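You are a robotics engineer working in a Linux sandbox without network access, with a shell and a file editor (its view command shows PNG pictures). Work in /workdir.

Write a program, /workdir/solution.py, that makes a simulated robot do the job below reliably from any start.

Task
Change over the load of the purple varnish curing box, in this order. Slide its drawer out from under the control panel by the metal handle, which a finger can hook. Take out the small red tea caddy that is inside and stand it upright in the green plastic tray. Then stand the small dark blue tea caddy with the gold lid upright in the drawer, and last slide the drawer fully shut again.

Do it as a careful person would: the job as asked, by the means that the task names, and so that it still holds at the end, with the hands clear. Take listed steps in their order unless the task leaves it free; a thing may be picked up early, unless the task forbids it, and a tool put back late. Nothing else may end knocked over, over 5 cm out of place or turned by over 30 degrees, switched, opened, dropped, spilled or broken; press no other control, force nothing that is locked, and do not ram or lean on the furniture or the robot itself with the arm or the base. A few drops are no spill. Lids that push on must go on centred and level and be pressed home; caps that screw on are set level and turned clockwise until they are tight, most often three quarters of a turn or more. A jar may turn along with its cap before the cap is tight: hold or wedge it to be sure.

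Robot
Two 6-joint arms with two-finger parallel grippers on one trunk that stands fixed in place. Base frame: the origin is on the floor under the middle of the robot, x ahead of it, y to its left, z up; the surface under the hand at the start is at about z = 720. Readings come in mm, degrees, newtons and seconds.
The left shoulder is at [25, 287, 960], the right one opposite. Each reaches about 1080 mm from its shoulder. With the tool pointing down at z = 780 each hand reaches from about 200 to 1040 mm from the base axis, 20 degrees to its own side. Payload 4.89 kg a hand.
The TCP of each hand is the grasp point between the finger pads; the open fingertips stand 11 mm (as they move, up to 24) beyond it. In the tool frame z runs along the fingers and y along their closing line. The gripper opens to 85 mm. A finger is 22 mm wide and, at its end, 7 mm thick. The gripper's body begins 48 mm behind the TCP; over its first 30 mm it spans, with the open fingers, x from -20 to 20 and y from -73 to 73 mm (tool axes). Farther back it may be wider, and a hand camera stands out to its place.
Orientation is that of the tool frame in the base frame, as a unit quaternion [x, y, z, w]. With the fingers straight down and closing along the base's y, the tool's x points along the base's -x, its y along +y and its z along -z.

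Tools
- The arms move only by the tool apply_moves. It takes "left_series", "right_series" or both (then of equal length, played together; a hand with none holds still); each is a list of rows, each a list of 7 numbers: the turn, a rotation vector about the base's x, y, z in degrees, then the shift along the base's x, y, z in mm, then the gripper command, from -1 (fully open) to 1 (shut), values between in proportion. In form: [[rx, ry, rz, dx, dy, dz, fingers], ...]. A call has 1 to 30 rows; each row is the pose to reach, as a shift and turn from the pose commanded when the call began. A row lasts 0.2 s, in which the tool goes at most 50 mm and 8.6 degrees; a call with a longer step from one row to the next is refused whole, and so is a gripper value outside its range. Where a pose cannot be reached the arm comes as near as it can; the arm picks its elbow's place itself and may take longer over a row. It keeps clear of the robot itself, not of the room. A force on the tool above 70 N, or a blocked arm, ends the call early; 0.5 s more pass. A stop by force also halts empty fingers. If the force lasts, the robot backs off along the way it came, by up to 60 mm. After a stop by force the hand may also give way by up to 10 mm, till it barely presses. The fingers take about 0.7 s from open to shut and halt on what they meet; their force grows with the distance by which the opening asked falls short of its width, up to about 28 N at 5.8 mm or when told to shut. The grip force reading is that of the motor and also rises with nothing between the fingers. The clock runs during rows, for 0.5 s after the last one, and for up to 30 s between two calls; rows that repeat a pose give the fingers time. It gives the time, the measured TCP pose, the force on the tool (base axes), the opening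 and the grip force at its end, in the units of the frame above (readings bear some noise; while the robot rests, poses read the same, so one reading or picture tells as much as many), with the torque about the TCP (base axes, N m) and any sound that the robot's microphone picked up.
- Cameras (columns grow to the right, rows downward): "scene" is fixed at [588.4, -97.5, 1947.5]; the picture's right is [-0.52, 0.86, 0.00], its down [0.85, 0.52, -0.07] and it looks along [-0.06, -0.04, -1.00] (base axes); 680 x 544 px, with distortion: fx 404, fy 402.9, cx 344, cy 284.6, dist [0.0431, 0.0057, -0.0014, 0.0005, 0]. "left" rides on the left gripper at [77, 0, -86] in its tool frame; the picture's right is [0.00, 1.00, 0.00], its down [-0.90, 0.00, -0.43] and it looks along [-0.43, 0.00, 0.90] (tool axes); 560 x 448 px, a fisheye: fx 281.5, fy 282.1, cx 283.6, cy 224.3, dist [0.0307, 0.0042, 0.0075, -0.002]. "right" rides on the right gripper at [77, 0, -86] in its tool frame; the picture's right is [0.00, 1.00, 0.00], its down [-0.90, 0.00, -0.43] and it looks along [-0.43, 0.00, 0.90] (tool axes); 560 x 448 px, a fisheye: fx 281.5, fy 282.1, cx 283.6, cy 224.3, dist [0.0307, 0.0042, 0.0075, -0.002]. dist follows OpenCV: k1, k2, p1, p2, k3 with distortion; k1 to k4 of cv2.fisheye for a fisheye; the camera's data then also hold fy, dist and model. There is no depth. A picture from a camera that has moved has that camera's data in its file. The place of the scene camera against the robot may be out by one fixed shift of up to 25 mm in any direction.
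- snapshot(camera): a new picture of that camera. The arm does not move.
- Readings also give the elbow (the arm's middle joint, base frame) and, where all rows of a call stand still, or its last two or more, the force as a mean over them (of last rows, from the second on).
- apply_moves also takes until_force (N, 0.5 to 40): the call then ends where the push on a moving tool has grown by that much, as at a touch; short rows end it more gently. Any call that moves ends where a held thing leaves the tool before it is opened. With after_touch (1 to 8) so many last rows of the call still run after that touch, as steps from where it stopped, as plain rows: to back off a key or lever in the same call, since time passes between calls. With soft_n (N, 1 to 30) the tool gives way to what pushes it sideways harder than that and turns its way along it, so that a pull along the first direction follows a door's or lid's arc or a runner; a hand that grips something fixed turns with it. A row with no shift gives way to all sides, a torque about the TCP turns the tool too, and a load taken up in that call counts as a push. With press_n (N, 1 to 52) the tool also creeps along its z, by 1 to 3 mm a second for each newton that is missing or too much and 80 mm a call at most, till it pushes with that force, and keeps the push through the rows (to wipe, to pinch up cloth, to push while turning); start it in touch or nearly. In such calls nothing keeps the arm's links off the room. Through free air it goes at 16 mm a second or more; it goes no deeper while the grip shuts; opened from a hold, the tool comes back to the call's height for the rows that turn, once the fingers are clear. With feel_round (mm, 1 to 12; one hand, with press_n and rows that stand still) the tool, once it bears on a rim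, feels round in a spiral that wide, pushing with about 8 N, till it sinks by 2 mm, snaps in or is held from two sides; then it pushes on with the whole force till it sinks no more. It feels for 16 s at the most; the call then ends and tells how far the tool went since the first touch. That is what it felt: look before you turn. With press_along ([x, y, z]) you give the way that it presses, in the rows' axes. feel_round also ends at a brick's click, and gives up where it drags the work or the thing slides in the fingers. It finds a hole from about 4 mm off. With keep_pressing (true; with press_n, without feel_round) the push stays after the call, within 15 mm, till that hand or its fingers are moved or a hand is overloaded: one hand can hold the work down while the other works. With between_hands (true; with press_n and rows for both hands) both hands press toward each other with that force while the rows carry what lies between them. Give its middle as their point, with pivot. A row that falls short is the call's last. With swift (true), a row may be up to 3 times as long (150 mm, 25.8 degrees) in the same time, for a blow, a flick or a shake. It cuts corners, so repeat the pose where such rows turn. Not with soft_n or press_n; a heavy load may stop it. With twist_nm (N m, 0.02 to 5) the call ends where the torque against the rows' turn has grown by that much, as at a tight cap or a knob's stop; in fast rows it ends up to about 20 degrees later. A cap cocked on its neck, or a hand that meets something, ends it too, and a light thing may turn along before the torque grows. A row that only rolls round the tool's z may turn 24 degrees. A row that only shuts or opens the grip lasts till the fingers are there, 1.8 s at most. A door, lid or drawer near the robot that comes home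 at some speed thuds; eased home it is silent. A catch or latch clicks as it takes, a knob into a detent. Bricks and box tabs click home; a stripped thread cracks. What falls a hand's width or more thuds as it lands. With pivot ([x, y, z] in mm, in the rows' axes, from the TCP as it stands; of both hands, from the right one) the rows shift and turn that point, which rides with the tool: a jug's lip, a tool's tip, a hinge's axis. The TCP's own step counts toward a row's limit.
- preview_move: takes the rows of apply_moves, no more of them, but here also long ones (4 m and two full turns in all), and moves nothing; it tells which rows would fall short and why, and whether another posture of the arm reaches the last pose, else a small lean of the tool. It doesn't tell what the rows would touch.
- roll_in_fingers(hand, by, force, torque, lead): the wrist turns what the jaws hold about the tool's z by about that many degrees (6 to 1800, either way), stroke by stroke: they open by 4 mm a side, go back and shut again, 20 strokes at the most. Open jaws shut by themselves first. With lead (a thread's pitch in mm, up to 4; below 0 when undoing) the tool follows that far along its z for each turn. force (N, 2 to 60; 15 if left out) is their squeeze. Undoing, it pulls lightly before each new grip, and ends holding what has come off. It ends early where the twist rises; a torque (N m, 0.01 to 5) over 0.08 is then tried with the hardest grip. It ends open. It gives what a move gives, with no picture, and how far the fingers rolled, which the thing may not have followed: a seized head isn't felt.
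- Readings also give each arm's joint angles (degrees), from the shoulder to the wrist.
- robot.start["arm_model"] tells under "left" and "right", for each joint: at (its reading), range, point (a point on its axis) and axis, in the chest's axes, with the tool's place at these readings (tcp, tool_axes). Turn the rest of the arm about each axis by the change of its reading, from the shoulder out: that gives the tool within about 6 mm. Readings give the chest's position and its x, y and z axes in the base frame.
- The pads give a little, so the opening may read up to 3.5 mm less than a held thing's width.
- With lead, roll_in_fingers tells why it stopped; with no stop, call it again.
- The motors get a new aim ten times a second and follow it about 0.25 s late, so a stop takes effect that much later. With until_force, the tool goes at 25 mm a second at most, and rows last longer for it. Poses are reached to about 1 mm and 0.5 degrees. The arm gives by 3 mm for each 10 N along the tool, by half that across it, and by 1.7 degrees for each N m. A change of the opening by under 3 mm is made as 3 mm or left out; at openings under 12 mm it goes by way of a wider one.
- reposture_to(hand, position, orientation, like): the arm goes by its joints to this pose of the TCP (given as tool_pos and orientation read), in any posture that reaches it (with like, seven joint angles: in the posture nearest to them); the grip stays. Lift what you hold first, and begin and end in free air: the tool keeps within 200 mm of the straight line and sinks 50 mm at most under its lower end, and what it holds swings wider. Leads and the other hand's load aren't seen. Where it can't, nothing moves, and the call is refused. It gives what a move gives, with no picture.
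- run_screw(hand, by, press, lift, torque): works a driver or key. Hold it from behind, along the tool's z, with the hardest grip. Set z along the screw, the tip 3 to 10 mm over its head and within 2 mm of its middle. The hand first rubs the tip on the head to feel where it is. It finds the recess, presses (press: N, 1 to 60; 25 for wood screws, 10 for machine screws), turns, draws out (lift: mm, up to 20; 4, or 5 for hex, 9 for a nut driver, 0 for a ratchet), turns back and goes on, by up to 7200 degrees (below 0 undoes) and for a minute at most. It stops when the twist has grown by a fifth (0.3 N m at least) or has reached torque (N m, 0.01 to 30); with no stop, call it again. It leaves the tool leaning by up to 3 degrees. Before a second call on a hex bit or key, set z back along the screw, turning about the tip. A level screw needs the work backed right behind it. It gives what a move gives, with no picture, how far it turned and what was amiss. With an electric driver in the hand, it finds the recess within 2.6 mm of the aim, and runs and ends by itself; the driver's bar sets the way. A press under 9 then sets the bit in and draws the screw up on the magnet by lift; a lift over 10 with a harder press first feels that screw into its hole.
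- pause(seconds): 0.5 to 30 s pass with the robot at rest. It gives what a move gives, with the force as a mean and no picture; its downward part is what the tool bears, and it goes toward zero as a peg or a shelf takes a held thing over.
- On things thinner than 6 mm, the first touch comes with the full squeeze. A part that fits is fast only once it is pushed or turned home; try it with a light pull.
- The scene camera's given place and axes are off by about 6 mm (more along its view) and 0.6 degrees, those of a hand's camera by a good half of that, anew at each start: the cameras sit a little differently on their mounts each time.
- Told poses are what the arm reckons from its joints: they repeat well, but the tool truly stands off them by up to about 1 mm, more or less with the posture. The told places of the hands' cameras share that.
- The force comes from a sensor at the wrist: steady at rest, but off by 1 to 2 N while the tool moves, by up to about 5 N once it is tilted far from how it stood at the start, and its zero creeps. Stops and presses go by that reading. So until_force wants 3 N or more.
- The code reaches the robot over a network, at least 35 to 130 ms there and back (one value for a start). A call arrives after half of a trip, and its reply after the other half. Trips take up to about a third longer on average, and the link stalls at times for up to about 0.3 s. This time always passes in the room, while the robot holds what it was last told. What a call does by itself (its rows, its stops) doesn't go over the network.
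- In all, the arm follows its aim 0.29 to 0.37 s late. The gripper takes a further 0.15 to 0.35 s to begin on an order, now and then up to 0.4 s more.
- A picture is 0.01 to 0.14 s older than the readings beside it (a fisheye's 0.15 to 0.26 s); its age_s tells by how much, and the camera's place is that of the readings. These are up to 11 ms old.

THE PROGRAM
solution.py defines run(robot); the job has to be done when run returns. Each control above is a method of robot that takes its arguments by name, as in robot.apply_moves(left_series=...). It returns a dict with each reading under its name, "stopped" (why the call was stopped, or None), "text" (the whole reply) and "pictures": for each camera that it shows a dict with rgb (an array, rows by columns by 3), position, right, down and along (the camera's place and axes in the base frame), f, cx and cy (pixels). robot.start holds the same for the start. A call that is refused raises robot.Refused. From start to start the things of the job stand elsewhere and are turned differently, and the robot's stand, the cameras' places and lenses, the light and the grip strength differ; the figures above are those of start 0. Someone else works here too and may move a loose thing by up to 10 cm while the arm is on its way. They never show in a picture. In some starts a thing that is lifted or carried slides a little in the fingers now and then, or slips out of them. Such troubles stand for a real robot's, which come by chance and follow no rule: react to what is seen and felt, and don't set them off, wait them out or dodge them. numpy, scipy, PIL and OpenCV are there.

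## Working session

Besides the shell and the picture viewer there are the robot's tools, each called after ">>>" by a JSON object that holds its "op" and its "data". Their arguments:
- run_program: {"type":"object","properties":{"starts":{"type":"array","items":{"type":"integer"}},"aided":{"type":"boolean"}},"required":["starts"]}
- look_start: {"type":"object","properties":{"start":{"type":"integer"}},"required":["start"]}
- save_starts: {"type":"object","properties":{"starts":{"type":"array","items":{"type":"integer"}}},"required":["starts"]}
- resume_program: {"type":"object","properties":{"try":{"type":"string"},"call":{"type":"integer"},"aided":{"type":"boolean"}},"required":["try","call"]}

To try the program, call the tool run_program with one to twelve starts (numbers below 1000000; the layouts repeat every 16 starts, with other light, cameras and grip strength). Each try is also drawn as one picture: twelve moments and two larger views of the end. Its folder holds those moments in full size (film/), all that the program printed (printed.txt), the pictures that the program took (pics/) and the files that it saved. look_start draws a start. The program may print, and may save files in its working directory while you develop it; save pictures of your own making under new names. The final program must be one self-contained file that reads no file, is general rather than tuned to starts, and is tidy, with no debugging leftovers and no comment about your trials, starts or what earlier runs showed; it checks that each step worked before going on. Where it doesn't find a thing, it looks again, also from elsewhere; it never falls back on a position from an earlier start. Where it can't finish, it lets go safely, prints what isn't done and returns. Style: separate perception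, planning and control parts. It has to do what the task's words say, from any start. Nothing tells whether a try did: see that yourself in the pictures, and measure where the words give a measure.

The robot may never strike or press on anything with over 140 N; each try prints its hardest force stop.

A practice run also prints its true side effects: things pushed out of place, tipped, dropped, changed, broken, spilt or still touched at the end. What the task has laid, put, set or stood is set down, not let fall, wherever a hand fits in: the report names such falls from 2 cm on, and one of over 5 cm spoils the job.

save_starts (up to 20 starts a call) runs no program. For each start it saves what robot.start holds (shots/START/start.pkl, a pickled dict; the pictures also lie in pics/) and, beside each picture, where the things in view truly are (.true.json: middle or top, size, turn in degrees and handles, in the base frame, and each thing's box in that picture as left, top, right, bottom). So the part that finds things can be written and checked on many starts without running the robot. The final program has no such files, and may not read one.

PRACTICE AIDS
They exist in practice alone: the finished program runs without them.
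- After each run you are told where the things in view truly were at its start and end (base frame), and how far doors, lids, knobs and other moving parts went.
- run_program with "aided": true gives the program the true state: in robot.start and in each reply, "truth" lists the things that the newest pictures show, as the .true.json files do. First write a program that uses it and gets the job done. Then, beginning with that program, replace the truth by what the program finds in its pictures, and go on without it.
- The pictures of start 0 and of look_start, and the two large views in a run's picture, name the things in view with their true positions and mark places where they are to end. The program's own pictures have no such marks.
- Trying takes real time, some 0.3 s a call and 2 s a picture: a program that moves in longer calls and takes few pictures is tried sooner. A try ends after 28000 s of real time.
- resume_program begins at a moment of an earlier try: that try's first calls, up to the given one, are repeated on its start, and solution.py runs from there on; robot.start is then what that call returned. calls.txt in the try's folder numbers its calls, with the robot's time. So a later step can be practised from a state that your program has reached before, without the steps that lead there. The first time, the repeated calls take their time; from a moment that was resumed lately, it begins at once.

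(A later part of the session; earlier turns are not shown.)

>>> {"op": "run_program", "data": {"starts": [5,6,8,9,1,3,12,13,10,2,0,14], "aided": true}}

```text
start 5: the program ran to its end; ended at 252 s after 109 calls; force stops 0; side effects: none; picture: runs/011_start5/film.png
truly, at the start (base frame, mm): varnish curing box drawer middle [1060.0, 50.0, 775.0], slid to 0.0 (shut 0.0, open 200.0); pass tray top [412.0, 60.0, 724.0], turned 110.0 degrees; small tea caddy middle [800.0, -622.0, 738.0], turned -121.0 degrees; empty bobbin middle [650.0, 131.0, 733.0], turned -24.0 degrees; foam pad middle [570.0, 330.0, 728.0]; empty bobbin middle [650.0, 46.0, 733.0], turned -172.0 degrees; passed tray middle [412.0, 60.0, 755.0], turned 110.0 degrees; ribbon winder crank middle [873.0, 385.0, 820.0], turned to 0.0 degrees (shut 0.0, open 360.0); empty bobbin middle [650.0, -39.0, 733.0], turned 97.0 degrees; varnish curing box power switch middle [978.0, 170.0, 895.0], turned to 0.0 degrees (shut 0.0, open 90.0); reject tray middle [350.0, 430.0, 755.0], turned -92.0 degrees; drawer gift box middle [620.0, 550.0, 745.0], turned -90.0 degrees; ribbon winder zero button middle [804.0, 490.0, 758.0], slid to -0.0 (shut 0.0, open 5.0); gift box drawer middle [618.0, 550.0, 736.0], slid to 0.0 (shut 0.0, open 90.0); varnish curing box start button middle [984.0, 90.0, 902.0], slid to -0.0 (shut 0.0, open 5.0)
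truly, at the end (base frame, mm): varnish curing box drawer middle [1060.0, 50.0, 775.0], slid to 0.0 (shut 0.0, open 200.0); small tea caddy middle [450.0, 14.0, 742.0], turned 94.0 degrees; pass tray top [412.0, 60.0, 724.0], turned 110.0 degrees; small tea caddy middle [1037.0, 52.0, 770.0], turned -121.0 degrees; reject tray middle [350.0, 430.0, 755.0], turned -92.0 degrees; drawer gift box middle [620.0, 550.0, 745.0], turned -90.0 degrees; gift box drawer middle [618.0, 550.0, 736.0], slid to 0.0 (shut 0.0, open 90.0); foam pad middle [570.0, 330.0, 728.0]
truly, parts that move: varnish curing box drawer slides from 0 (shut) to 200 (open) mm: 0 at the start, 0 to 200 on the way, 0 at the end; ribbon winder crank turns from 0 (shut) to 360 (open) degrees: 0 at the start, 0 to 0 on the way, 0 at the end; varnish curing box power switch turns from 0 (shut) to 90 (open) degrees: 0 at the start, 0 to 0 on the way, 0 at the end; ribbon winder zero button slides from 0 (shut) to 5 (open) mm: -0 at the start, -0 to -0 on the way, -0 at the end; gift box drawer slides from 0 (shut) to 90 (open) mm: 0 at the start, 0 to 0 on the way, 0 at the end; varnish curing box start button slides from 0 (shut) to 5 (open) mm: -0 at the start, -0 to -0 on the way, -0 at the end; ribbon winder bobbin cup turns from 0 (shut) to 360 (open) degrees: 0 at the start, 0 to 0 on the way, 0 at the end
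Done: shutting the drawer.

start 6: the program ran to its end; ended at 270 s after 122 calls; force stops 0; side effects: none; picture: runs/011_start6/film.png
truly, at the start (base frame, mm): varnish curing box drawer middle [1060.0, 50.0, 775.0], slid to 0.0 (shut 0.0, open 200.0); small tea caddy middle [1133.0, -22.0, 770.0], turned -155.0 degrees; pass tray top [363.0, 105.0, 724.0], turned -112.0 degrees; small tea caddy middle [803.0, -496.0, 738.0], turned -129.0 degrees; empty bobbin middle [583.0, 220.0, 733.0], turned -24.0 degrees; empty bobbin middle [583.0, 135.0, 733.0], turned -172.0 degrees; foam pad middle [570.0, 330.0, 728.0]; ribbon winder crank middle [873.0, 385.0, 820.0], turned to 0.0 degrees (shut 0.0, open 360.0); empty bobbin middle [583.0, 50.0, 733.0], turned 97.0 degrees; varnish curing box power switch middle [978.0, 170.0, 895.0], turned to 0.0 degrees (shut 0.0, open 90.0); varnish curing box start button middle [984.0, 90.0, 902.0], slid to -0.0 (shut 0.0, open 5.0); ribbon winder zero button middle [804.0, 490.0, 758.0], slid to -0.0 (shut 0.0, open 5.0); passed tray middle [363.0, 105.0, 755.0], turned -112.0 degrees; drawer gift box middle [620.0, 550.0, 745.0], turned -90.0 degrees
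truly, at the end (base frame, mm): varnish curing box drawer middle [1060.0, 50.0, 775.0], slid to 0.0 (shut 0.0, open 200.0); small tea caddy middle [399.0, 94.0, 742.0], turned 167.0 degrees; pass tray top [363.0, 105.0, 724.0], turned -112.0 degrees; small tea caddy middle [1034.0, 54.0, 770.0], turned -137.0 degrees; reject tray middle [350.0, 430.0, 755.0], turned -92.0 degrees; drawer gift box middle [620.0, 550.0, 745.0], turned -90.0 degrees; gift box drawer middle [618.0, 550.0, 736.0], slid to 0.0 (shut 0.0, open 90.0); gift box lid middle [510.0, 780.0, 736.0], turned -91.0 degrees; foam pad middle [570.0, 330.0, 728.0]
truly, parts that move: varnish curing box drawer slides from 0 (shut) to 200 (open) mm: 0 at the start, 0 to 200 on the way, 0 at the end; ribbon winder crank turns from 0 (shut) to 360 (open) degrees: 0 at the start, 0 to 0 on the way, 0 at the end; varnish curing box power switch turns from 0 (shut) to 90 (open) degrees: 0 at the start, 0 to 0 on the way, 0 at the end; varnish curing box start button slides from 0 (shut) to 5 (open) mm: -0 at the start, -0 to -0 on the way, -0 at the end; ribbon winder zero button slides from 0 (shut) to 5 (open) mm: -0 at the start, -0 to -0 on the way, -0 at the end; gift box drawer slides from 0 (shut) to 90 (open) mm: 0 at the start, 0 to 0 on the way, 0 at the end; ribbon winder bobbin cup turns from 0 (shut) to 360 (open) degrees: 0 at the start, 0 to 0 on the way, 0 at the end
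Setback: what the right hand held slipped from its fingers.
Done: shutting the drawer.

start 8: the program ran to its end; ended at 327 s after 143 calls; force stops 0; side effects: none; picture: runs/011_start8/film.png
truly, at the start (base frame, mm): varnish curing box drawer middle [1110.0, 0.0, 775.0], slid to 0.0 (shut 0.0, open 200.0); pass tray top [335.0, 22.0, 724.0], turned -99.0 degrees; small tea caddy middle [660.0, -444.0, 738.0], turned 69.0 degrees; empty bobbin middle [700.0, -142.0, 733.0], turned 97.0 degrees; foam pad middle [620.0, 280.0, 728.0]; empty bobbin middle [700.0, -57.0, 733.0], turned -172.0 degrees; empty bobbin middle [700.0, 28.0, 733.0], turned -24.0 degrees; reject tray middle [400.0, 380.0, 755.0], turned -92.0 degrees; passed tray middle [335.0, 22.0, 755.0], turned -99.0 degrees; ribbon winder crank middle [923.0, 335.0, 820.0], turned to 0.0 degrees (shut 0.0, open 360.0); drawer gift box middle [670.0, 500.0, 745.0], turned -90.0 degrees; gift box drawer middle [668.0, 500.0, 736.0], slid to 0.0 (shut 0.0, open 90.0)
truly, at the end (base frame, mm): varnish curing box drawer middle [1110.0, 0.0, 775.0], slid to 0.0 (shut 0.0, open 200.0); small tea caddy middle [358.0, 72.0, 742.0], turned -60.0 degrees; pass tray top [335.0, 22.0, 724.0], turned -99.0 degrees; small tea caddy middle [1088.0, 2.0, 770.0], turned 75.0 degrees; reject tray middle [400.0, 380.0, 755.0], turned -92.0 degrees; gift box lid middle [560.0, 730.0, 736.0], turned -91.0 degrees; drawer gift box middle [670.0, 500.0, 745.0], turned -90.0 degrees; gift box drawer middle [668.0, 500.0, 736.0], slid to 0.0 (shut 0.0, open 90.0)
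truly, parts that move: varnish curing box drawer slides from 0 (shut) to 200 (open) mm: 0 at the start, 0 to 200 on the way, 0 at the end; ribbon winder crank turns from 0 (shut) to 360 (open) degrees: 0 at the start, 0 to 0 on the way, 0 at the end; gift box drawer slides from 0 (shut) to 90 (open) mm: 0 at the start, 0 to 0 on the way, 0 at the end; ribbon winder zero button slides from 0 (shut) to 5 (open) mm: -0 at the start, -0 to -0 on the way, -0 at the end; ribbon winder bobbin cup turns from 0 (shut) to 360 (open) degrees: 0 at the start, 0 to 0 on the way, 0 at the end; varnish curing box power switch turns from 0 (shut) to 90 (open) degrees: 0 at the start, 0 to 0 on the way, 0 at the end; varnish curing box start button slides from 0 (shut) to 5 (open) mm: -0 at the start, -0 to -0 on the way, -0 at the end
Setback: what the right hand held slipped from its fingers.
Setback: what the right hand held slipped from its fingers.
Done: shutting the drawer.

start 9: the program ran to its end; ended at 600 s after 229 calls; force stops 0; side effects: caddy was dropped, not set down; small tea caddy was let fall 10 cm into its place; picture: runs/011_start9/film.png
truly, at the start (base frame, mm): varnish curing box drawer middle [1110.0, 50.0, 775.0], slid to 0.0 (shut 0.0, open 200.0); small tea caddy middle [1098.0, -11.0, 770.0], turned 56.0 degrees; pass tray top [392.0, -26.0, 724.0], turned 159.0 degrees; small tea caddy middle [768.0, -319.0, 738.0], turned -17.0 degrees; empty bobbin middle [700.0, 52.0, 733.0], turned -24.0 degrees; foam pad middle [620.0, 330.0, 728.0]; passed tray middle [392.0, -26.0, 755.0], turned 159.0 degrees; empty bobbin middle [700.0, -33.0, 733.0], turned -172.0 degrees; empty bobbin middle [700.0, -118.0, 733.0], turned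 97.0 degrees; reject tray middle [400.0, 430.0, 755.0], turned -92.0 degrees
truly, at the end (base frame, mm): varnish curing box drawer middle [910.0, 50.0, 775.0], slid to 200.0 (shut 0.0, open 200.0); small tea caddy middle [688.0, 12.0, 764.0], turned 8.0 degrees; pass tray top [392.0, -26.0, 724.0], turned 159.0 degrees; small tea caddy middle [768.0, -319.0, 738.0], turned -17.0 degrees; varnish curing box drawer compartment top [964.0, 50.0, 752.0], turned -90.0 degrees; reject tray middle [400.0, 430.0, 755.0], turned -92.0 degrees; gift box lid middle [560.0, 780.0, 736.0], turned -91.0 degrees; drawer gift box middle [670.0, 550.0, 745.0], turned -90.0 degrees; gift box drawer middle [668.0, 550.0, 736.0], slid to 0.0 (shut 0.0, open 90.0)
truly, parts that move: varnish curing box drawer slides from 0 (shut) to 200 (open) mm: 0 at the start, 0 to 200 on the way, 200 at the end; gift box drawer slides from 0 (shut) to 90 (open) mm: 0 at the start, 0 to 0 on the way, 0 at the end; ribbon winder crank turns from 0 (shut) to 360 (open) degrees: 0 at the start, 0 to 0 on the way, 0 at the end; ribbon winder zero button slides from 0 (shut) to 5 (open) mm: -0 at the start, -0 to -0 on the way, -0 at the end; varnish curing box power switch turns from 0 (shut) to 90 (open) degrees: 0 at the start, 0 to 0 on the way, 0 at the end; varnish curing box start button slides from 0 (shut) to 5 (open) mm: -0 at the start, -0 to -0 on the way, -0 at the end; ribbon winder bobbin cup turns from 0 (shut) to 360 (open) degrees: 0 at the start, 0 to 0 on the way, 0 at the end
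Setback: fake drop.
Setback: the right arm did not reach its aim.
Setback: the right arm did not reach its aim.
Setback: the right arm did not reach its aim.
Setback: the right arm did not reach its aim.
Setback: the right arm did not reach its aim.
Setback: the right arm did not reach its aim.
Setback: the right arm did not reach its aim.
Setback: the right arm did not reach its aim.
Setback: the right arm did not reach its aim.
Stopped: the red caddy could not be stood in the tray. Not done: standing the red caddy in the tray; standing the blue caddy in the drawer; shutting the drawer.

start 1: the program ran to its end; ended at 293 s after 126 calls; force stops 0; side effects: none; picture: runs/011_start1/film.png
truly, at the start (base frame, mm): varnish curing box drawer middle [1110.0, 50.0, 775.0], slid to 0.0 (shut 0.0, open 200.0); pass tray top [390.0, 49.0, 724.0], turned 70.0 degrees; small tea caddy middle [657.0, -482.0, 738.0], turned -162.0 degrees; empty bobbin middle [608.0, 135.0, 733.0], turned -172.0 degrees; empty bobbin middle [608.0, 220.0, 733.0], turned -24.0 degrees; empty bobbin middle [608.0, 50.0, 733.0], turned 97.0 degrees; passed tray middle [390.0, 49.0, 755.0], turned 70.0 degrees; foam pad middle [620.0, 330.0, 728.0]; reject tray middle [400.0, 430.0, 755.0], turned -92.0 degrees
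truly, at the end (base frame, mm): varnish curing box drawer middle [1110.0, 50.0, 775.0], slid to 0.0 (shut 0.0, open 200.0); small tea caddy middle [415.0, 83.0, 742.0], turned 123.0 degrees; pass tray top [390.0, 49.0, 724.0], turned 70.0 degrees; small tea caddy middle [1089.0, 4.0, 770.0], turned -163.0 degrees; reject tray middle [400.0, 430.0, 755.0], turned -92.0 degrees; drawer gift box middle [670.0, 550.0, 745.0], turned -90.0 degrees
truly, parts that move: varnish curing box drawer slides from 0 (shut) to 200 (open) mm: 0 at the start, 0 to 200 on the way, 0 at the end; gift box drawer slides from 0 (shut) to 90 (open) mm: 0 at the start, 0 to 0 on the way, 0 at the end; ribbon winder crank turns from 0 (shut) to 360 (open) degrees: 0 at the start, 0 to 0 on the way, 0 at the end; ribbon winder zero button slides from 0 (shut) to 5 (open) mm: -0 at the start, -0 to -0 on the way, -0 at the end; varnish curing box power switch turns from 0 (shut) to 90 (open) degrees: 0 at the start, 0 to 0 on the way, 0 at the end; varnish curing box start button slides from 0 (shut) to 5 (open) mm: -0 at the start, -0 to -0 on the way, -0 at the end; ribbon winder bobbin cup turns from 0 (shut) to 360 (open) degrees: 0 at the start, 0 to 0 on the way, 0 at the end
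Setback: fake drop.
Done: shutting the drawer.

start 3: the program ran to its end; ended at 367 s after 149 calls; force stops 0; side effects: none; picture: runs/011_start3/film.png
truly, at the start (base frame, mm): varnish curing box drawer middle [1060.0, 0.0, 775.0], slid to 0.0 (shut 0.0, open 200.0); small tea caddy middle [1020.0, -43.0, 770.0], turned 170.0 degrees; pass tray top [303.0, -77.0, 724.0], turned 92.0 degrees; small tea caddy middle [727.0, -352.0, 738.0], turned 118.0 degrees; empty bobbin middle [544.0, 170.0, 733.0], turned -24.0 degrees; empty bobbin middle [544.0, 85.0, 733.0], turned -172.0 degrees; foam pad middle [570.0, 280.0, 728.0]; empty bobbin middle [544.0, 0.0, 733.0], turned 97.0 degrees; reject tray middle [350.0, 380.0, 755.0], turned -92.0 degrees; passed tray middle [303.0, -77.0, 755.0], turned 92.0 degrees; ribbon winder crank middle [873.0, 335.0, 820.0], turned to 0.0 degrees (shut 0.0, open 360.0); drawer gift box middle [620.0, 500.0, 745.0], turned -90.0 degrees; gift box drawer middle [618.0, 500.0, 736.0], slid to 0.0 (shut 0.0, open 90.0)
truly, at the end (base frame, mm): varnish curing box drawer middle [1060.0, 0.0, 775.0], slid to 0.0 (shut 0.0, open 200.0); small tea caddy middle [303.0, -68.0, 742.0], turned 170.0 degrees; pass tray top [303.0, -77.0, 724.0], turned 92.0 degrees; small tea caddy middle [1115.0, 2.0, 770.0], turned 107.0 degrees; reject tray middle [350.0, 380.0, 755.0], turned -92.0 degrees; drawer gift box middle [620.0, 500.0, 745.0], turned -90.0 degrees
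truly, parts that move: varnish curing box drawer slides from 0 (shut) to 200 (open) mm: 0 at the start, 0 to 200 on the way, 0 at the end; ribbon winder crank turns from 0 (shut) to 360 (open) degrees: 0 at the start, 0 to 0 on the way, 0 at the end; gift box drawer slides from 0 (shut) to 90 (open) mm: 0 at the start, 0 to 0 on the way, 0 at the end; ribbon winder zero button slides from 0 (shut) to 5 (open) mm: -0 at the start, -0 to -0 on the way, -0 at the end; ribbon winder bobbin cup turns from 0 (shut) to 360 (open) degrees: 0 at the start, 0 to 0 on the way, 0 at the end; varnish curing box power switch turns from 0 (shut) to 90 (open) degrees: 0 at the start, 0 to 0 on the way, 0 at the end; varnish curing box start button slides from 0 (shut) to 5 (open) mm: -0 at the start, -0 to -0 on the way, -0 at the end
Setback: fake drop.
Done: shutting the drawer.

start 12: the program ran to its end; ended at 220 s after 68 calls; force stops 0; side effects: caddy was dropped, not set down; small tea caddy was let fall 15 cm into its place; picture: runs/011_start12/film.png
truly, at the start (base frame, mm): varnish curing box drawer middle [1060.0, 50.0, 775.0], slid to 0.0 (shut 0.0, open 200.0); pass tray top [383.0, 47.0, 724.0], turned 8.0 degrees; small tea caddy middle [931.0, -577.0, 738.0], turned 60.0 degrees; empty bobbin middle [650.0, 58.0, 733.0], turned -24.0 degrees; foam pad middle [570.0, 330.0, 728.0]; passed tray middle [383.0, 47.0, 755.0], turned 8.0 degrees; empty bobbin middle [650.0, -27.0, 733.0], turned -172.0 degrees; empty bobbin middle [650.0, -112.0, 733.0], turned 97.0 degrees; reject tray middle [350.0, 430.0, 755.0], turned -92.0 degrees; ribbon winder crank middle [873.0, 385.0, 820.0], turned to 0.0 degrees (shut 0.0, open 360.0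)
truly, at the end (base frame, mm): varnish curing box drawer middle [860.0, 50.0, 775.0], slid to 200.0 (shut 0.0, open 200.0); small tea caddy middle [740.0, 50.0, 738.0], turned 83.0 degrees; pass tray top [383.0, 47.0, 724.0], turned 8.0 degrees; small tea caddy middle [931.0, -577.0, 738.0], turned 60.0 degrees; varnish curing box drawer compartment top [914.0, 50.0, 752.0], turned -90.0 degrees; reject tray middle [350.0, 430.0, 755.0], turned -92.0 degrees; drawer gift box middle [620.0, 550.0, 745.0], turned -90.0 degrees; gift box drawer middle [618.0, 550.0, 736.0], slid to 0.0 (shut 0.0, open 90.0); gift box lid middle [510.0, 780.0, 736.0], turned -91.0 degrees; foam pad middle [570.0, 330.0, 728.0]
truly, parts that move: varnish curing box drawer slides from 0 (shut) to 200 (open) mm: 0 at the start, 0 to 200 on the way, 200 at the end; ribbon winder crank turns from 0 (shut) to 360 (open) degrees: 0 at the start, 0 to 0 on the way, 0 at the end; gift box drawer slides from 0 (shut) to 90 (open) mm: 0 at the start, 0 to 0 on the way, 0 at the end; ribbon winder zero button slides from 0 (shut) to 5 (open) mm: -0 at the start, -0 to -0 on the way, -0 at the end; varnish curing box power switch turns from 0 (shut) to 90 (open) degrees: 0 at the start, 0 to 0 on the way, 0 at the end; ribbon winder bobbin cup turns from 0 (shut) to 360 (open) degrees: 0 at the start, 0 to 0 on the way, 0 at the end; varnish curing box start button slides from 0 (shut) to 5 (open) mm: -0 at the start, -0 to -0 on the way, -0 at the end
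Setback: fake drop.
Setback: there is no clear way to take the red caddy.
Setback: there is no clear way to take the red caddy.
Setback: there is no clear way to take the red caddy.
Setback: there is no clear way to take the red caddy.
Setback: there is no clear way to take the red caddy.
Setback: there is no clear way to take the red caddy.
Setback: there is no clear way to take the red caddy.
Setback: there is no clear way to take the red caddy.
Setback: there is no clear way to take the red caddy.
Stopped: the red caddy could not be stood in the tray. Not done: standing the red caddy in the tray; standing the blue caddy in the drawer; shutting the drawer.

start 13: the program ran to its end; ended at 467 s after 196 calls; force stops 0; side effects: none; picture: runs/011_start13/film.png
truly, at the start (base frame, mm): varnish curing box drawer middle [1110.0, 50.0, 775.0], slid to 0.0 (shut 0.0, open 200.0); small tea caddy middle [1116.0, 103.0, 770.0], turned -78.0 degrees; pass tray top [366.0, 116.0, 724.0], turned -156.0 degrees; small tea caddy middle [687.0, -344.0, 738.0], turned -58.0 degrees; varnish curing box drawer compartment top [1164.0, 50.0, 752.0], turned -90.0 degrees; foam pad middle [620.0, 330.0, 728.0]; empty bobbin middle [658.0, 220.0, 733.0], turned -24.0 degrees; empty bobbin middle [658.0, 135.0, 733.0], turned -172.0 degrees; ribbon winder crank middle [923.0, 385.0, 820.0], turned to 0.0 degrees (shut 0.0, open 360.0); drawer gift box middle [670.0, 550.0, 745.0], turned -90.0 degrees; gift box drawer middle [668.0, 550.0, 736.0], slid to 0.0 (shut 0.0, open 90.0); ribbon winder zero button middle [854.0, 490.0, 758.0], slid to -0.0 (shut 0.0, open 5.0); empty bobbin middle [658.0, 50.0, 733.0], turned 97.0 degrees; reject tray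 middle [400.0, 430.0, 755.0], turned -92.0 degrees; varnish curing box power switch middle [1028.0, 170.0, 895.0], turned to 0.0 degrees (shut 0.0, open 90.0)
truly, at the end (base frame, mm): varnish curing box drawer middle [1110.0, 50.0, 775.0], slid to 0.0 (shut 0.0, open 200.0); small tea caddy middle [343.0, 124.0, 742.0], turned 165.0 degrees; pass tray top [366.0, 116.0, 724.0], turned -156.0 degrees; small tea caddy middle [1086.0, 4.0, 770.0], turned -58.0 degrees; reject tray middle [400.0, 430.0, 755.0], turned -92.0 degrees; gift box lid middle [560.0, 780.0, 736.0], turned -91.0 degrees; drawer gift box middle [670.0, 550.0, 745.0], turned -90.0 degrees; gift box drawer middle [668.0, 550.0, 736.0], slid to 0.0 (shut 0.0, open 90.0)
truly, parts that move: varnish curing box drawer slides from 0 (shut) to 200 (open) mm: 0 at the start, 0 to 200 on the way, 0 at the end; ribbon winder crank turns from 0 (shut) to 360 (open) degrees: 0 at the start, 0 to 0 on the way, 0 at the end; gift box drawer slides from 0 (shut) to 90 (open) mm: 0 at the start, 0 to 0 on the way, 0 at the end; ribbon winder zero button slides from 0 (shut) to 5 (open) mm: -0 at the start, -0 to -0 on the way, -0 at the end; varnish curing box power switch turns from 0 (shut) to 90 (open) degrees: 0 at the start, 0 to 0 on the way, 0 at the end; varnish curing box start button slides from 0 (shut) to 5 (open) mm: -0 at the start, -0 to -0 on the way, -0 at the end; ribbon winder bobbin cup turns from 0 (shut) to 360 (open) degrees: 0 at the start, 0 to 0 on the way, 0 at the end
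Setback: fake drop.
Setback: what the right hand held slipped from its fingers.
Setback: what the right hand held slipped from its fingers.
Setback: what the right hand held slipped from its fingers.
Done: shutting the drawer.

start 10: the program ran to its end; ended at 475 s after 185 calls; force stops 0; side effects: none; picture: runs/011_start10/film.png
truly, at the start (base frame, mm): varnish curing box drawer middle [1110.0, 50.0, 775.0], slid to 0.0 (shut 0.0, open 200.0); small tea caddy middle [1128.0, 125.0, 770.0], turned -38.0 degrees; pass tray top [450.0, 12.0, 724.0], turned -144.0 degrees; small tea caddy middle [646.0, -394.0, 738.0], turned 159.0 degrees; foam pad middle [620.0, 330.0, 728.0]; ribbon winder crank middle [923.0, 385.0, 820.0], turned to 0.0 degrees (shut 0.0, open 360.0); empty bobbin middle [700.0, -81.0, 733.0], turned 97.0 degrees; ribbon winder zero button middle [854.0, 490.0, 758.0], slid to -0.0 (shut 0.0, open 5.0); drawer gift box middle [670.0, 550.0, 745.0], turned -90.0 degrees; empty bobbin middle [700.0, 89.0, 733.0], turned -24.0 degrees; gift box drawer middle [668.0, 550.0, 736.0], slid to 0.0 (shut 0.0, open 90.0); varnish curing box power switch middle [1028.0, 170.0, 895.0], turned to 0.0 degrees (shut 0.0, open 90.0); passed tray middle [450.0, 12.0, 755.0], turned -144.0 degrees; empty bobbin middle [700.0, 4.0, 733.0], turned -172.0 degrees; reject tray middle [400.0, 430.0, 755.0], turned -92.0 degrees
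truly, at the end (base frame, mm): varnish curing box drawer middle [1110.0, 50.0, 775.0], slid to 0.0 (shut 0.0, open 200.0); small tea caddy middle [471.0, 33.0, 742.0], turned -127.0 degrees; pass tray top [450.0, 12.0, 724.0], turned -144.0 degrees; reject tray middle [400.0, 430.0, 755.0], turned -92.0 degrees; gift box lid middle [560.0, 780.0, 736.0], turned -91.0 degrees; drawer gift box middle [670.0, 550.0, 745.0], turned -90.0 degrees; gift box drawer middle [668.0, 550.0, 736.0], slid to 0.0 (shut 0.0, open 90.0)
truly, parts that move: varnish curing box drawer slides from 0 (shut) to 200 (open) mm: 0 at the start, 0 to 200 on the way, 0 at the end; ribbon winder crank turns from 0 (shut) to 360 (open) degrees: 0 at the start, 0 to 0 on the way, 0 at the end; ribbon winder zero button slides from 0 (shut) to 5 (open) mm: -0 at the start, -0 to -0 on the way, -0 at the end; gift box drawer slides from 0 (shut) to 90 (open) mm: 0 at the start, 0 to 0 on the way, 0 at the end; varnish curing box power switch turns from 0 (shut) to 90 (open) degrees: 0 at the start, 0 to 0 on the way, 0 at the end; varnish curing box start button slides from 0 (shut) to 5 (open) mm: -0 at the start, -0 to -0 on the way, -0 at the end; ribbon winder bobbin cup turns from 0 (shut) to 360 (open) degrees: 0 at the start, 0 to 0 on the way, 0 at the end
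Setback: fake drop.
Setback: the red caddy is no longer where it was.
Setback: the red caddy is no longer where it was.
Setback: the red caddy is no longer where it was.
Done: shutting the drawer.

start 2: the program ran to its end; ended at 164 s after 70 calls; force stops 0; side effects: none; picture: runs/011_start2/film.png
truly, at the start (base frame, mm): varnish curing box drawer middle [1060.0, 50.0, 775.0], slid to 0.0 (shut 0.0, open 200.0); small tea caddy middle [1021.0, -17.0, 770.0], turned -75.0 degrees; pass tray top [390.0, 17.0, 724.0], turned 96.0 degrees; small tea caddy middle [763.0, -404.0, 738.0], turned 114.0 degrees; empty bobbin middle [597.0, 220.0, 733.0], turned -24.0 degrees; empty bobbin middle [597.0, 135.0, 733.0], turned -172.0 degrees; foam pad middle [570.0, 330.0, 728.0]; empty bobbin middle [597.0, 50.0, 733.0], turned 97.0 degrees; passed tray middle [390.0, 17.0, 755.0], turned 96.0 degrees; ribbon winder crank middle [873.0, 385.0, 820.0], turned to 0.0 degrees (shut 0.0, open 360.0); reject tray middle [350.0, 430.0, 755.0], turned -92.0 degrees; varnish curing box power switch middle [978.0, 170.0, 895.0], turned to 0.0 degrees (shut 0.0, open 90.0)
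truly, at the end (base frame, mm): varnish curing box drawer middle [860.0, 50.0, 775.0], slid to 200.0 (shut 0.0, open 200.0); small tea caddy middle [394.0, 12.0, 742.0], turned -75.0 degrees; pass tray top [390.0, 17.0, 724.0], turned 96.0 degrees; small tea caddy middle [763.0, -404.0, 738.0], turned 114.0 degrees; varnish curing box drawer compartment top [914.0, 50.0, 752.0], turned -90.0 degrees; reject tray middle [350.0, 430.0, 755.0], turned -92.0 degrees; drawer gift box middle [620.0, 550.0, 745.0], turned -90.0 degrees; gift box drawer middle [618.0, 550.0, 736.0], slid to 0.0 (shut 0.0, open 90.0); gift box lid middle [510.0, 780.0, 736.0], turned -91.0 degrees; foam pad middle [570.0, 330.0, 728.0]
truly, parts that move: varnish curing box drawer slides from 0 (shut) to 200 (open) mm: 0 at the start, 0 to 200 on the way, 200 at the end; ribbon winder crank turns from 0 (shut) to 360 (open) degrees: 0 at the start, 0 to 0 on the way, 0 at the end; varnish curing box power switch turns from 0 (shut) to 90 (open) degrees: 0 at the start, 0 to 0 on the way, 0 at the end; gift box drawer slides from 0 (shut) to 90 (open) mm: 0 at the start, 0 to 0 on the way, 0 at the end; ribbon winder zero button slides from 0 (shut) to 5 (open) mm: -0 at the start, -0 to -0 on the way, -0 at the end; ribbon winder bobbin cup turns from 0 (shut) to 360 (open) degrees: 0 at the start, 0 to 0 on the way, 0 at the end; varnish curing box start button slides from 0 (shut) to 5 (open) mm: -0 at the start, -0 to -0 on the way, -0 at the end
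Traceback (most recent call last):
  File "solution.py", line 1653, in run
    try: _run(spy)
         ~~~~^^^^^
  File "solution.py", line 1604, in run
    steps[0][1]()
    ~~~~~~~~~~~^^
  File "solution.py", line 1592, in load
    self.stand_caddy("blue", "drawer")
    ~~~~~~~~~~~~~~~~^^^^^^^^^^^^^^^^^^
  File "solution.py", line 1575, in stand_caddy
    set_down = self.advance(colour, goal)
  File "solution.py", line 1550, in advance
    move = self.line_up(colour, goal)
  File "solution.py", line 1473, in line_up
    arm = self.arms[move.side]
                    ^^^^^^^^^
AttributeError: 'NoneType' object has no attribute 'side'
Traceback (most recent call last):
  File "solution.py", line 1653, in run
    try: _run(spy)
         ~~~~^^^^^
  File "solution.py", line 1604, in run
    steps[0][1]()
    ~~~~~~~~~~~^^
  File "solution.py", line 1592, in load
    self.stand_caddy("blue", "drawer")
    ~~~~~~~~~~~~~~~~^^^^^^^^^^^^^^^^^^
  File "solution.py", line 1575, in stand_caddy
    set_down = self.advance(colour, goal)
  File "solution.py", line 1550, in advance
    move = self.line_up(colour, goal)
  File "solution.py", line 1473, in line_up
    arm = self.arms[move.side]
                    ^^^^^^^^^
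AttributeError: 'NoneType' object has no attribute 'side'

start 0: the program ran to its end; ended at 497 s after 196 calls; force stops 0; side effects: none; picture: runs/011_start0/film.png
truly, at the start (base frame, mm): varnish curing box drawer middle [1110.0, 50.0, 775.0], slid to 0.0 (shut 0.0, open 200.0); pass tray top [328.0, 11.0, 724.0], turned -86.0 degrees; small tea caddy middle [948.0, -352.0, 738.0], turned 148.0 degrees; empty bobbin middle [620.0, 135.0, 733.0], turned -172.0 degrees; empty bobbin middle [620.0, 220.0, 733.0], turned -24.0 degrees; empty bobbin middle [620.0, 50.0, 733.0], turned 97.0 degrees; foam pad middle [620.0, 330.0, 728.0]; passed tray middle [328.0, 11.0, 755.0], turned -86.0 degrees; reject tray middle [400.0, 430.0, 755.0], turned -92.0 degrees
truly, at the end (base frame, mm): varnish curing box drawer middle [1110.0, 50.0, 775.0], slid to 0.0 (shut 0.0, open 200.0); small tea caddy middle [313.0, -29.0, 742.0], turned 45.0 degrees; pass tray top [328.0, 11.0, 724.0], turned -86.0 degrees; small tea caddy middle [1141.0, 54.0, 770.0], turned -105.0 degrees; reject tray middle [400.0, 430.0, 755.0], turned -92.0 degrees; gift box lid middle [560.0, 780.0, 736.0], turned -91.0 degrees; drawer gift box middle [670.0, 550.0, 745.0], turned -90.0 degrees; gift box drawer middle [668.0, 550.0, 736.0], slid to 0.0 (shut 0.0, open 90.0)
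truly, parts that move: varnish curing box drawer slides from 0 (shut) to 200 (open) mm: 0 at the start, 0 to 200 on the way, 0 at the end; gift box drawer slides from 0 (shut) to 90 (open) mm: 0 at the start, 0 to 0 on the way, 0 at the end; ribbon winder crank turns from 0 (shut) to 360 (open) degrees: 0 at the start, 0 to 0 on the way, 0 at the end; ribbon winder zero button slides from 0 (shut) to 5 (open) mm: -0 at the start, -0 to -0 on the way, -0 at the end; varnish curing box power switch turns from 0 (shut) to 90 (open) degrees: 0 at the start, 0 to 0 on the way, 0 at the end; varnish curing box start button slides from 0 (shut) to 5 (open) mm: -0 at the start, -0 to -0 on the way, -0 at the end; ribbon winder bobbin cup turns from 0 (shut) to 360 (open) degrees: 0 at the start, 0 to 0 on the way, 0 at the end
Setback: what the right hand held slipped from its fingers.
Setback: what the right hand held slipped from its fingers.
Setback: what the right hand held slipped from its fingers.
Done: shutting the drawer.

start 14: the program ran to its end; ended at 360 s after 149 calls; force stops 0; side effects: none; picture: runs/011_start14/film.png
truly, at the start (base frame, mm): varnish curing box drawer middle [1060.0, 50.0, 775.0], slid to 0.0 (shut 0.0, open 200.0); pass tray top [410.0, 106.0, 724.0], turned -157.0 degrees; small tea caddy middle [1008.0, -504.0, 738.0], turned -130.0 degrees; passed tray middle [410.0, 106.0, 755.0], turned -157.0 degrees; foam pad middle [570.0, 330.0, 728.0]; empty bobbin middle [732.0, 135.0, 733.0], turned -172.0 degrees; empty bobbin middle [732.0, 220.0, 733.0], turned -24.0 degrees; empty bobbin middle [732.0, 50.0, 733.0], turned 97.0 degrees
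truly, at the end (base frame, mm): varnish curing box drawer middle [1060.0, 50.0, 775.0], slid to 0.0 (shut 0.0, open 200.0); small tea caddy middle [414.0, 79.0, 742.0], turned -142.0 degrees; pass tray top [410.0, 106.0, 724.0], turned -157.0 degrees; small tea caddy middle [1089.0, 103.0, 770.0], turned 97.0 degrees; reject tray middle [350.0, 430.0, 755.0], turned -92.0 degrees; drawer gift box middle [620.0, 550.0, 745.0], turned -90.0 degrees; gift box drawer middle [618.0, 550.0, 736.0], slid to 0.0 (shut 0.0, open 90.0); gift box lid middle [510.0, 780.0, 736.0], turned -91.0 degrees; foam pad middle [570.0, 330.0, 728.0]
truly, parts that move: varnish curing box drawer slides from 0 (shut) to 200 (open) mm: 0 at the start, 0 to 200 on the way, 0 at the end; gift box drawer slides from 0 (shut) to 90 (open) mm: 0 at the start, 0 to 0 on the way, 0 at the end; ribbon winder crank turns from 0 (shut) to 360 (open) degrees: 0 at the start, 0 to 0 on the way, 0 at the end; ribbon winder zero button slides from 0 (shut) to 5 (open) mm: -0 at the start, -0 to -0 on the way, -0 at the end; varnish curing box power switch turns from 0 (shut) to 90 (open) degrees: 0 at the start, 0 to 0 on the way, 0 at the end; ribbon winder bobbin cup turns from 0 (shut) to 360 (open) degrees: 0 at the start, 0 to 0 on the way, 0 at the end; varnish curing box start button slides from 0 (shut) to 5 (open) mm: -0 at the start, -0 to -0 on the way, -0 at the end
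Setback: fake drop.
Done: shutting the drawer.
```

```bash
cd /workdir && for s in 6 8 13 0; do echo == $s; grep -B4 -A1 "slipped from" runs/011_start$s/log.txt | sed -E 's/ +/ /g; s/; the commanded.*one//' | cut -c1-230; done
```

```text
== 6
 #65 t145.8 r n10 [ 0. 0. 0. 0.2 -0.1 -45.5 -0.9] uf6.0 -> [ 802.1 -496.9 751.2 0.4 -0.4 4.6] F [-0.1, -0.1, -0.1] gap 80.3 []
 #66 t148.3 r n3 [0. 0. 0. 0. 0. 0. 1.] uf -> [ 802.1 -496.9 751.4 0.4 -0.4 4.2] F [0.1, 0.0, 0.6] gap 47.2 []
 #67 t149.9 r n5 [ 0. 0. 0. 0. 0. 45. 1.] uf -> [ 802.3 -497.2 795.9 0.4 -0.4 4.2] F [-0.7, 0.1, -0.4] gap 36.0 stopped in row 5 (right hand): the held thing left the tool []
 #68 t151.2 r n3 [0. 0. 0. 0. 0. 0. 1.] uf -> [ 802.2 -497.1 796.3 0.4 -0.4 4.2] F [-0.9, 0.2, 0.2] gap 0.0 []
Setback: what the right hand held slipped from its fingers.
 #69 t153.2 r n6 [ 0. 0. 0. 0. 0. 103.7 1. ] uf -> [ 802.2 -497. 899.7 0.4 -0.4 4.2] F [-0.7, 0.4, 0.1] gap 0.0 []
== 8
 #71 t166.8 r n9 [ 0. 0. 0. 0.4 -0.1 -44.7 -0.9] uf6.0 -> [ 657.5 -443.7 751.4 0.1 0.1 9.1] F [-0.2, 0.0, 0.2] gap 80.1 []
 #72 t168.9 r n3 [0. 0. 0. 0. 0. 0. 1.] uf -> [ 657.4 -443.7 751.5 -0.1 0. 9.1] F [-0.2, 0.3, -0.2] gap 47.2 []
 #73 t170.6 r n5 [ 0. 0. 0. 0. 0. 45. 1.] uf -> [ 657.3 -443.3 796.3 -0.1 0. 8.8] F [0.6, -0.4, 0.1] gap 33.6 stopped in row 5 (right hand): the held thing left the tool []
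 #74 t171.9 r n3 [0. 0. 0. 0. 0. 0. 1.] uf -> [ 657.3 -443.4 796.5 -0.1 0. 8.8] F [0.5, -0.2, 0.0] gap 0.0 []
Setback: what the right hand held slipped from its fingers.
 #75 t173.8 r n6 [ 0. 0. 0. 0. 0. 103.5 1. ] uf -> [ 657.4 -443.2 900.1 -0.1 0. 8.8] F [-0.6, 0.1, -0.3] gap 0.0 []
--
 #86 t202.2 r n3 [0. 0. 0. 0. 0. 0. 1.] uf -> [ 652.7 -443.4 750.9 -0.1 0. 9.3] F [0.1, -0.7, 0.4] gap 46.5 []
 #87 t203.9 r n5 [ 0. 0. 0. 0. 0. 45. 1.] uf -> [ 652.7 -443.5 795.9 -0.1 0. 9.2] F [-0.4, -0.3, -1.2] gap 46.5 []
 #88 t205.6 r n8 [ 0. 0. 0. 0. 0. 104.1 1. ] uf -> [ 652.7 -443.3 884.3 -0.1 0. 9.5] F [0.3, 0.1, -0.6] gap 10.5 stopped in row 7 (right hand): the held thing left the tool []
 #89 t206.9 r n3 [0. 0. 0. 0. 0. 0. 1.] uf -> [ 652.9 -443.4 884.2 -0.1 0. 9.4] F [0.0, 0.1, -0.7] gap 0.0 []
Setback: what the right hand held slipped from its fingers.
 #90 t208.2 r n3 [ 0. 0. 0. 0. 0. 15.8 1. ] uf -> [ 653. -443.3 900.1 -0.1 0. 9.4] F [-0.5, 0.0, -0.1] gap 0.0 []
== 13
 #62 t145.5 r n20 [ -41.7 -16.9 -0. -150.5 -308.7 0.2 1. ] uf -> [ 547.9 -350.3 899.8 -67.7 0.2 -0.1] F [1.1, -0.3, 0.4] gap 47.6 []
 #63 t150.2 r n20 [ -41.8 -17. 0.1 -35.7 -341.2 0.2 1. ] uf -> [ 512.2 -690.7 900.2 -67.4 -0.4 45.1] F [0.7, 0.0, -1.5] gap 47.6 []
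 #64 t151.7 r n21 [ 0. 0. 0. 0. -0.8 -102. 1. ] uf5.0 -> [ 512.2 -690.9 877.3 -67.5 -0.2 45.2] F [0.7, -0.8, -2.0] gap 22.8 stopped in row 5 (right hand): the held thing left the tool ['heard: thud']
 #65 t153.1 r n3 [0. 0. 0. 0. 0. 0. 1.] uf -> [ 512.1 -690.8 877.3 -67.5 -0.2 45.2] F [0.6, -0.3, -2.2] gap 0.0 []
Setback: what the right hand held slipped from its fingers.
 #66 t154.4 r n3 [ 0. 0. 0. 0. 0. 22.7 1. ] uf -> [ 512.1 -690.4 899.6 -67.5 -0.2 45.2] F [0.0, -0.4, -1.5] gap 0.0 []
--
 #97 t236.0 r n3 [0. 0. 0. 0. 0. 0. 1.] uf -> [ 509.4 -692. 752.9 -60.4 0. 44.9] F [0.3, -0.7, -0.8] gap 46.9 []
 #98 t237.7 r n5 [ 0. 0. 0. 0. 0. 45. 1.] uf -> [ 509.6 -692. 797.4 -60.4 -0. 44.8] F [0.2, -1.0, -1.8] gap 46.9 []
 #99 t239.9 r n8 [ 0. 0. 0. 0. 0. 102.6 1. ] uf -> [ 509.5 -691.9 898.1 -60.4 0. 44.9] F [-0.1, -0.4, -1.8] gap 12.9 stopped in row 8 (right hand): the held thing left the tool ['heard: thud']
 #100 t241.3 r n3 [0. 0. 0. 0. 0. 0. 1.] uf -> [ 509.5 -691.9 898.4 -60.3 0. 45. ] F [0.4, -0.2, -2.0] gap 0.0 []
Setback: what the right hand held slipped from its fingers.
 #101 t243.5 r n7 [ 21.7 12.5 0.3 -23. 39.7 40.9 1. ] uf -> [ 486.2 -652.6 939. -60. 0.1 20. ] F [-0.2, -0.8, -1.0] gap 0.0 []
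--
 #113 t268.4 r n8 [ 0. 0. 0. 0. 0. 104.3 1. ] uf -> [ 562.1 -784.6 900.2 -60. 0.1 -0.2] F [0.7, -0.1, -0.3] gap 46.9 []
 #114 t273.0 r n19 [ -0.1 0. -0. -72.8 303.2 -0.1 1. ] uf -> [ 488.8 -481.7 900.1 -60. 0.1 -0.2] F [-0.6, 0.2, -0.8] gap 46.9 []
 #115 t274.5 r n19 [ -0.2 0. -0. -72.3 303.6 -0. 1. ] uf -> [ 479.4 -440.3 899.8 -60. -0. 0.2] F [0.6, -0.2, 0.7] gap 7.7 stopped in row 5 (right hand): the held thing left the tool ['heard: thud']
 #116 t275.9 r n3 [0. 0. 0. 0. 0. 0. 1.] uf -> [ 479.2 -440.3 899.8 -60. -0.1 0.1] F [0.3, -0.5, 1.1] gap 0.0 []
Setback: what the right hand held slipped from its fingers.
 #117 t277.9 r n6 [-17.2 -10.1 0. -27.5 47.6 39.5 1. ] uf -> [ 451.7 -392.9 939.7 -60. -0.2 20.2] F [0.5, -0.8, -0.7] gap 0.0 []
== 0
 #84 t205.6 r n10 [ 0. 0. 0. 0. -0.4 -45. -0.9] uf6.0 -> [ 506.3 -697.8 753.5 2.9 0. 45.1] F [-1.6, 4.7, -3.2] gap 80.4 []
 #85 t207.5 r n3 [0. 0. 0. 0. 0. 0. 1.] uf -> [ 506.2 -697.9 753.4 2.8 -0.1 44.8] F [-1.1, 5.4, -3.7] gap 47.9 []
 #86 t209.0 r n5 [ 0. 0. 0. 0. 0. 45. 1.] uf -> [ 506. -697.7 797.7 2.8 -0.2 44.8] F [-1.1, 5.3, -3.8] gap 33.6 stopped in row 5 (right hand): the held thing left the tool []
 #87 t210.3 r n3 [0. 0. 0. 0. 0. 0. 1.] uf -> [ 506.1 -697.8 797.5 2.8 -0.1 44.8] F [-1.1, 5.2, -3.9] gap 0.0 []
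Setback: what the right hand held slipped from its fingers.
 #88 t212.2 r n6 [ 0. 0. 0. 0. 0. 102.5 1. ] uf -> [ 505.9 -698. 899.7 2.8 -0.1 44.8] F [-1.9, 5.4, -4.2] gap 0.0 []
--
 #101 t257.2 r n8 [ 0. 0. 0. 0. 0. 101.4 1. ] uf -> [ 520. -706. 900. 21.7 -0.1 44.8] F [-0.8, 5.3, -3.5] gap 47.9 []
 #102 t261.8 r n19 [ 2.4 30.9 -51. 146.4 250.6 0. 1. ] uf -> [ 666.7 -455.9 900. -30.8 0.1 14.6] F [-0.8, 0.8, -1.3] gap 47.9 []
 #103 t266.0 r n19 [ 25.7 16.9 -50.8 146.1 251.1 0. 1. ] uf -> [ 811.9 -205.4 900.6 -82.5 -0.2 -14.5] F [0.4, 0.6, 0.1] gap 27.2 stopped in row 19 (right hand): the held thing left the tool ['heard: thud']
 #104 t267.3 r n3 [0. 0. 0. 0. 0. 0. 1.] uf -> [ 812.1 -205.4 900.6 -82.5 -0.2 -14.7] F [0.2, 0.4, 0.3] gap 0.0 []
Setback: what the right hand held slipped from its fingers.
 #105 t270.2 r n11 [-34.6 -2.4 -7.2 -0.5 58.3 38.7 1. ] uf -> [ 812. -147.1 939.6 -89.9 -0.1 20.3] F [-0.6, -0.1, -0.2] gap 0.0 []
--
 #119 t299.2 r n8 [ 0. 0. 0. 0. 0. 107.1 1. ] uf -> [ 824.7 -319.4 899.7 -90.1 0.3 44.8] F [-1.3, -1.3, -1.8] gap 47.3 []
 #120 t303.2 r n16 [ 44.9 0.1 0.2 -154.5 -194.9 0.1 1. ] uf -> [ 670.6 -514.2 899.7 -90. 0. 0.2] F [0.1, 0.0, -0.1] gap 46.8 []
 #121 t304.7 r n16 [ 45.2 -0. -0. -154.9 -195. 0.3 1. ] uf -> [ 641.4 -550.2 900. -89.9 0.2 -8.5] F [0.5, 1.2, 0.1] gap 0.3 stopped in row 5 (right hand): the held thing left the tool ['heard: thud']
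 #122 t306.0 r n3 [0. 0. 0. 0. 0. 0. 1.] uf -> [ 641.3 -550.3 899.9 -90. 0.2 -8.5] F [0.5, 0.9, 0.5] gap 0.0 []
Setback: what the right hand held slipped from its fingers.
 #123 t308.4 r n8 [-28.5 0.2 -0. 0.1 57. 39.4 1. ] uf -> [ 641.7 -493.2 939.1 -89.9 0.1 19.8] F [-1.0, -1.3, -0.6] gap 0.0 []
```

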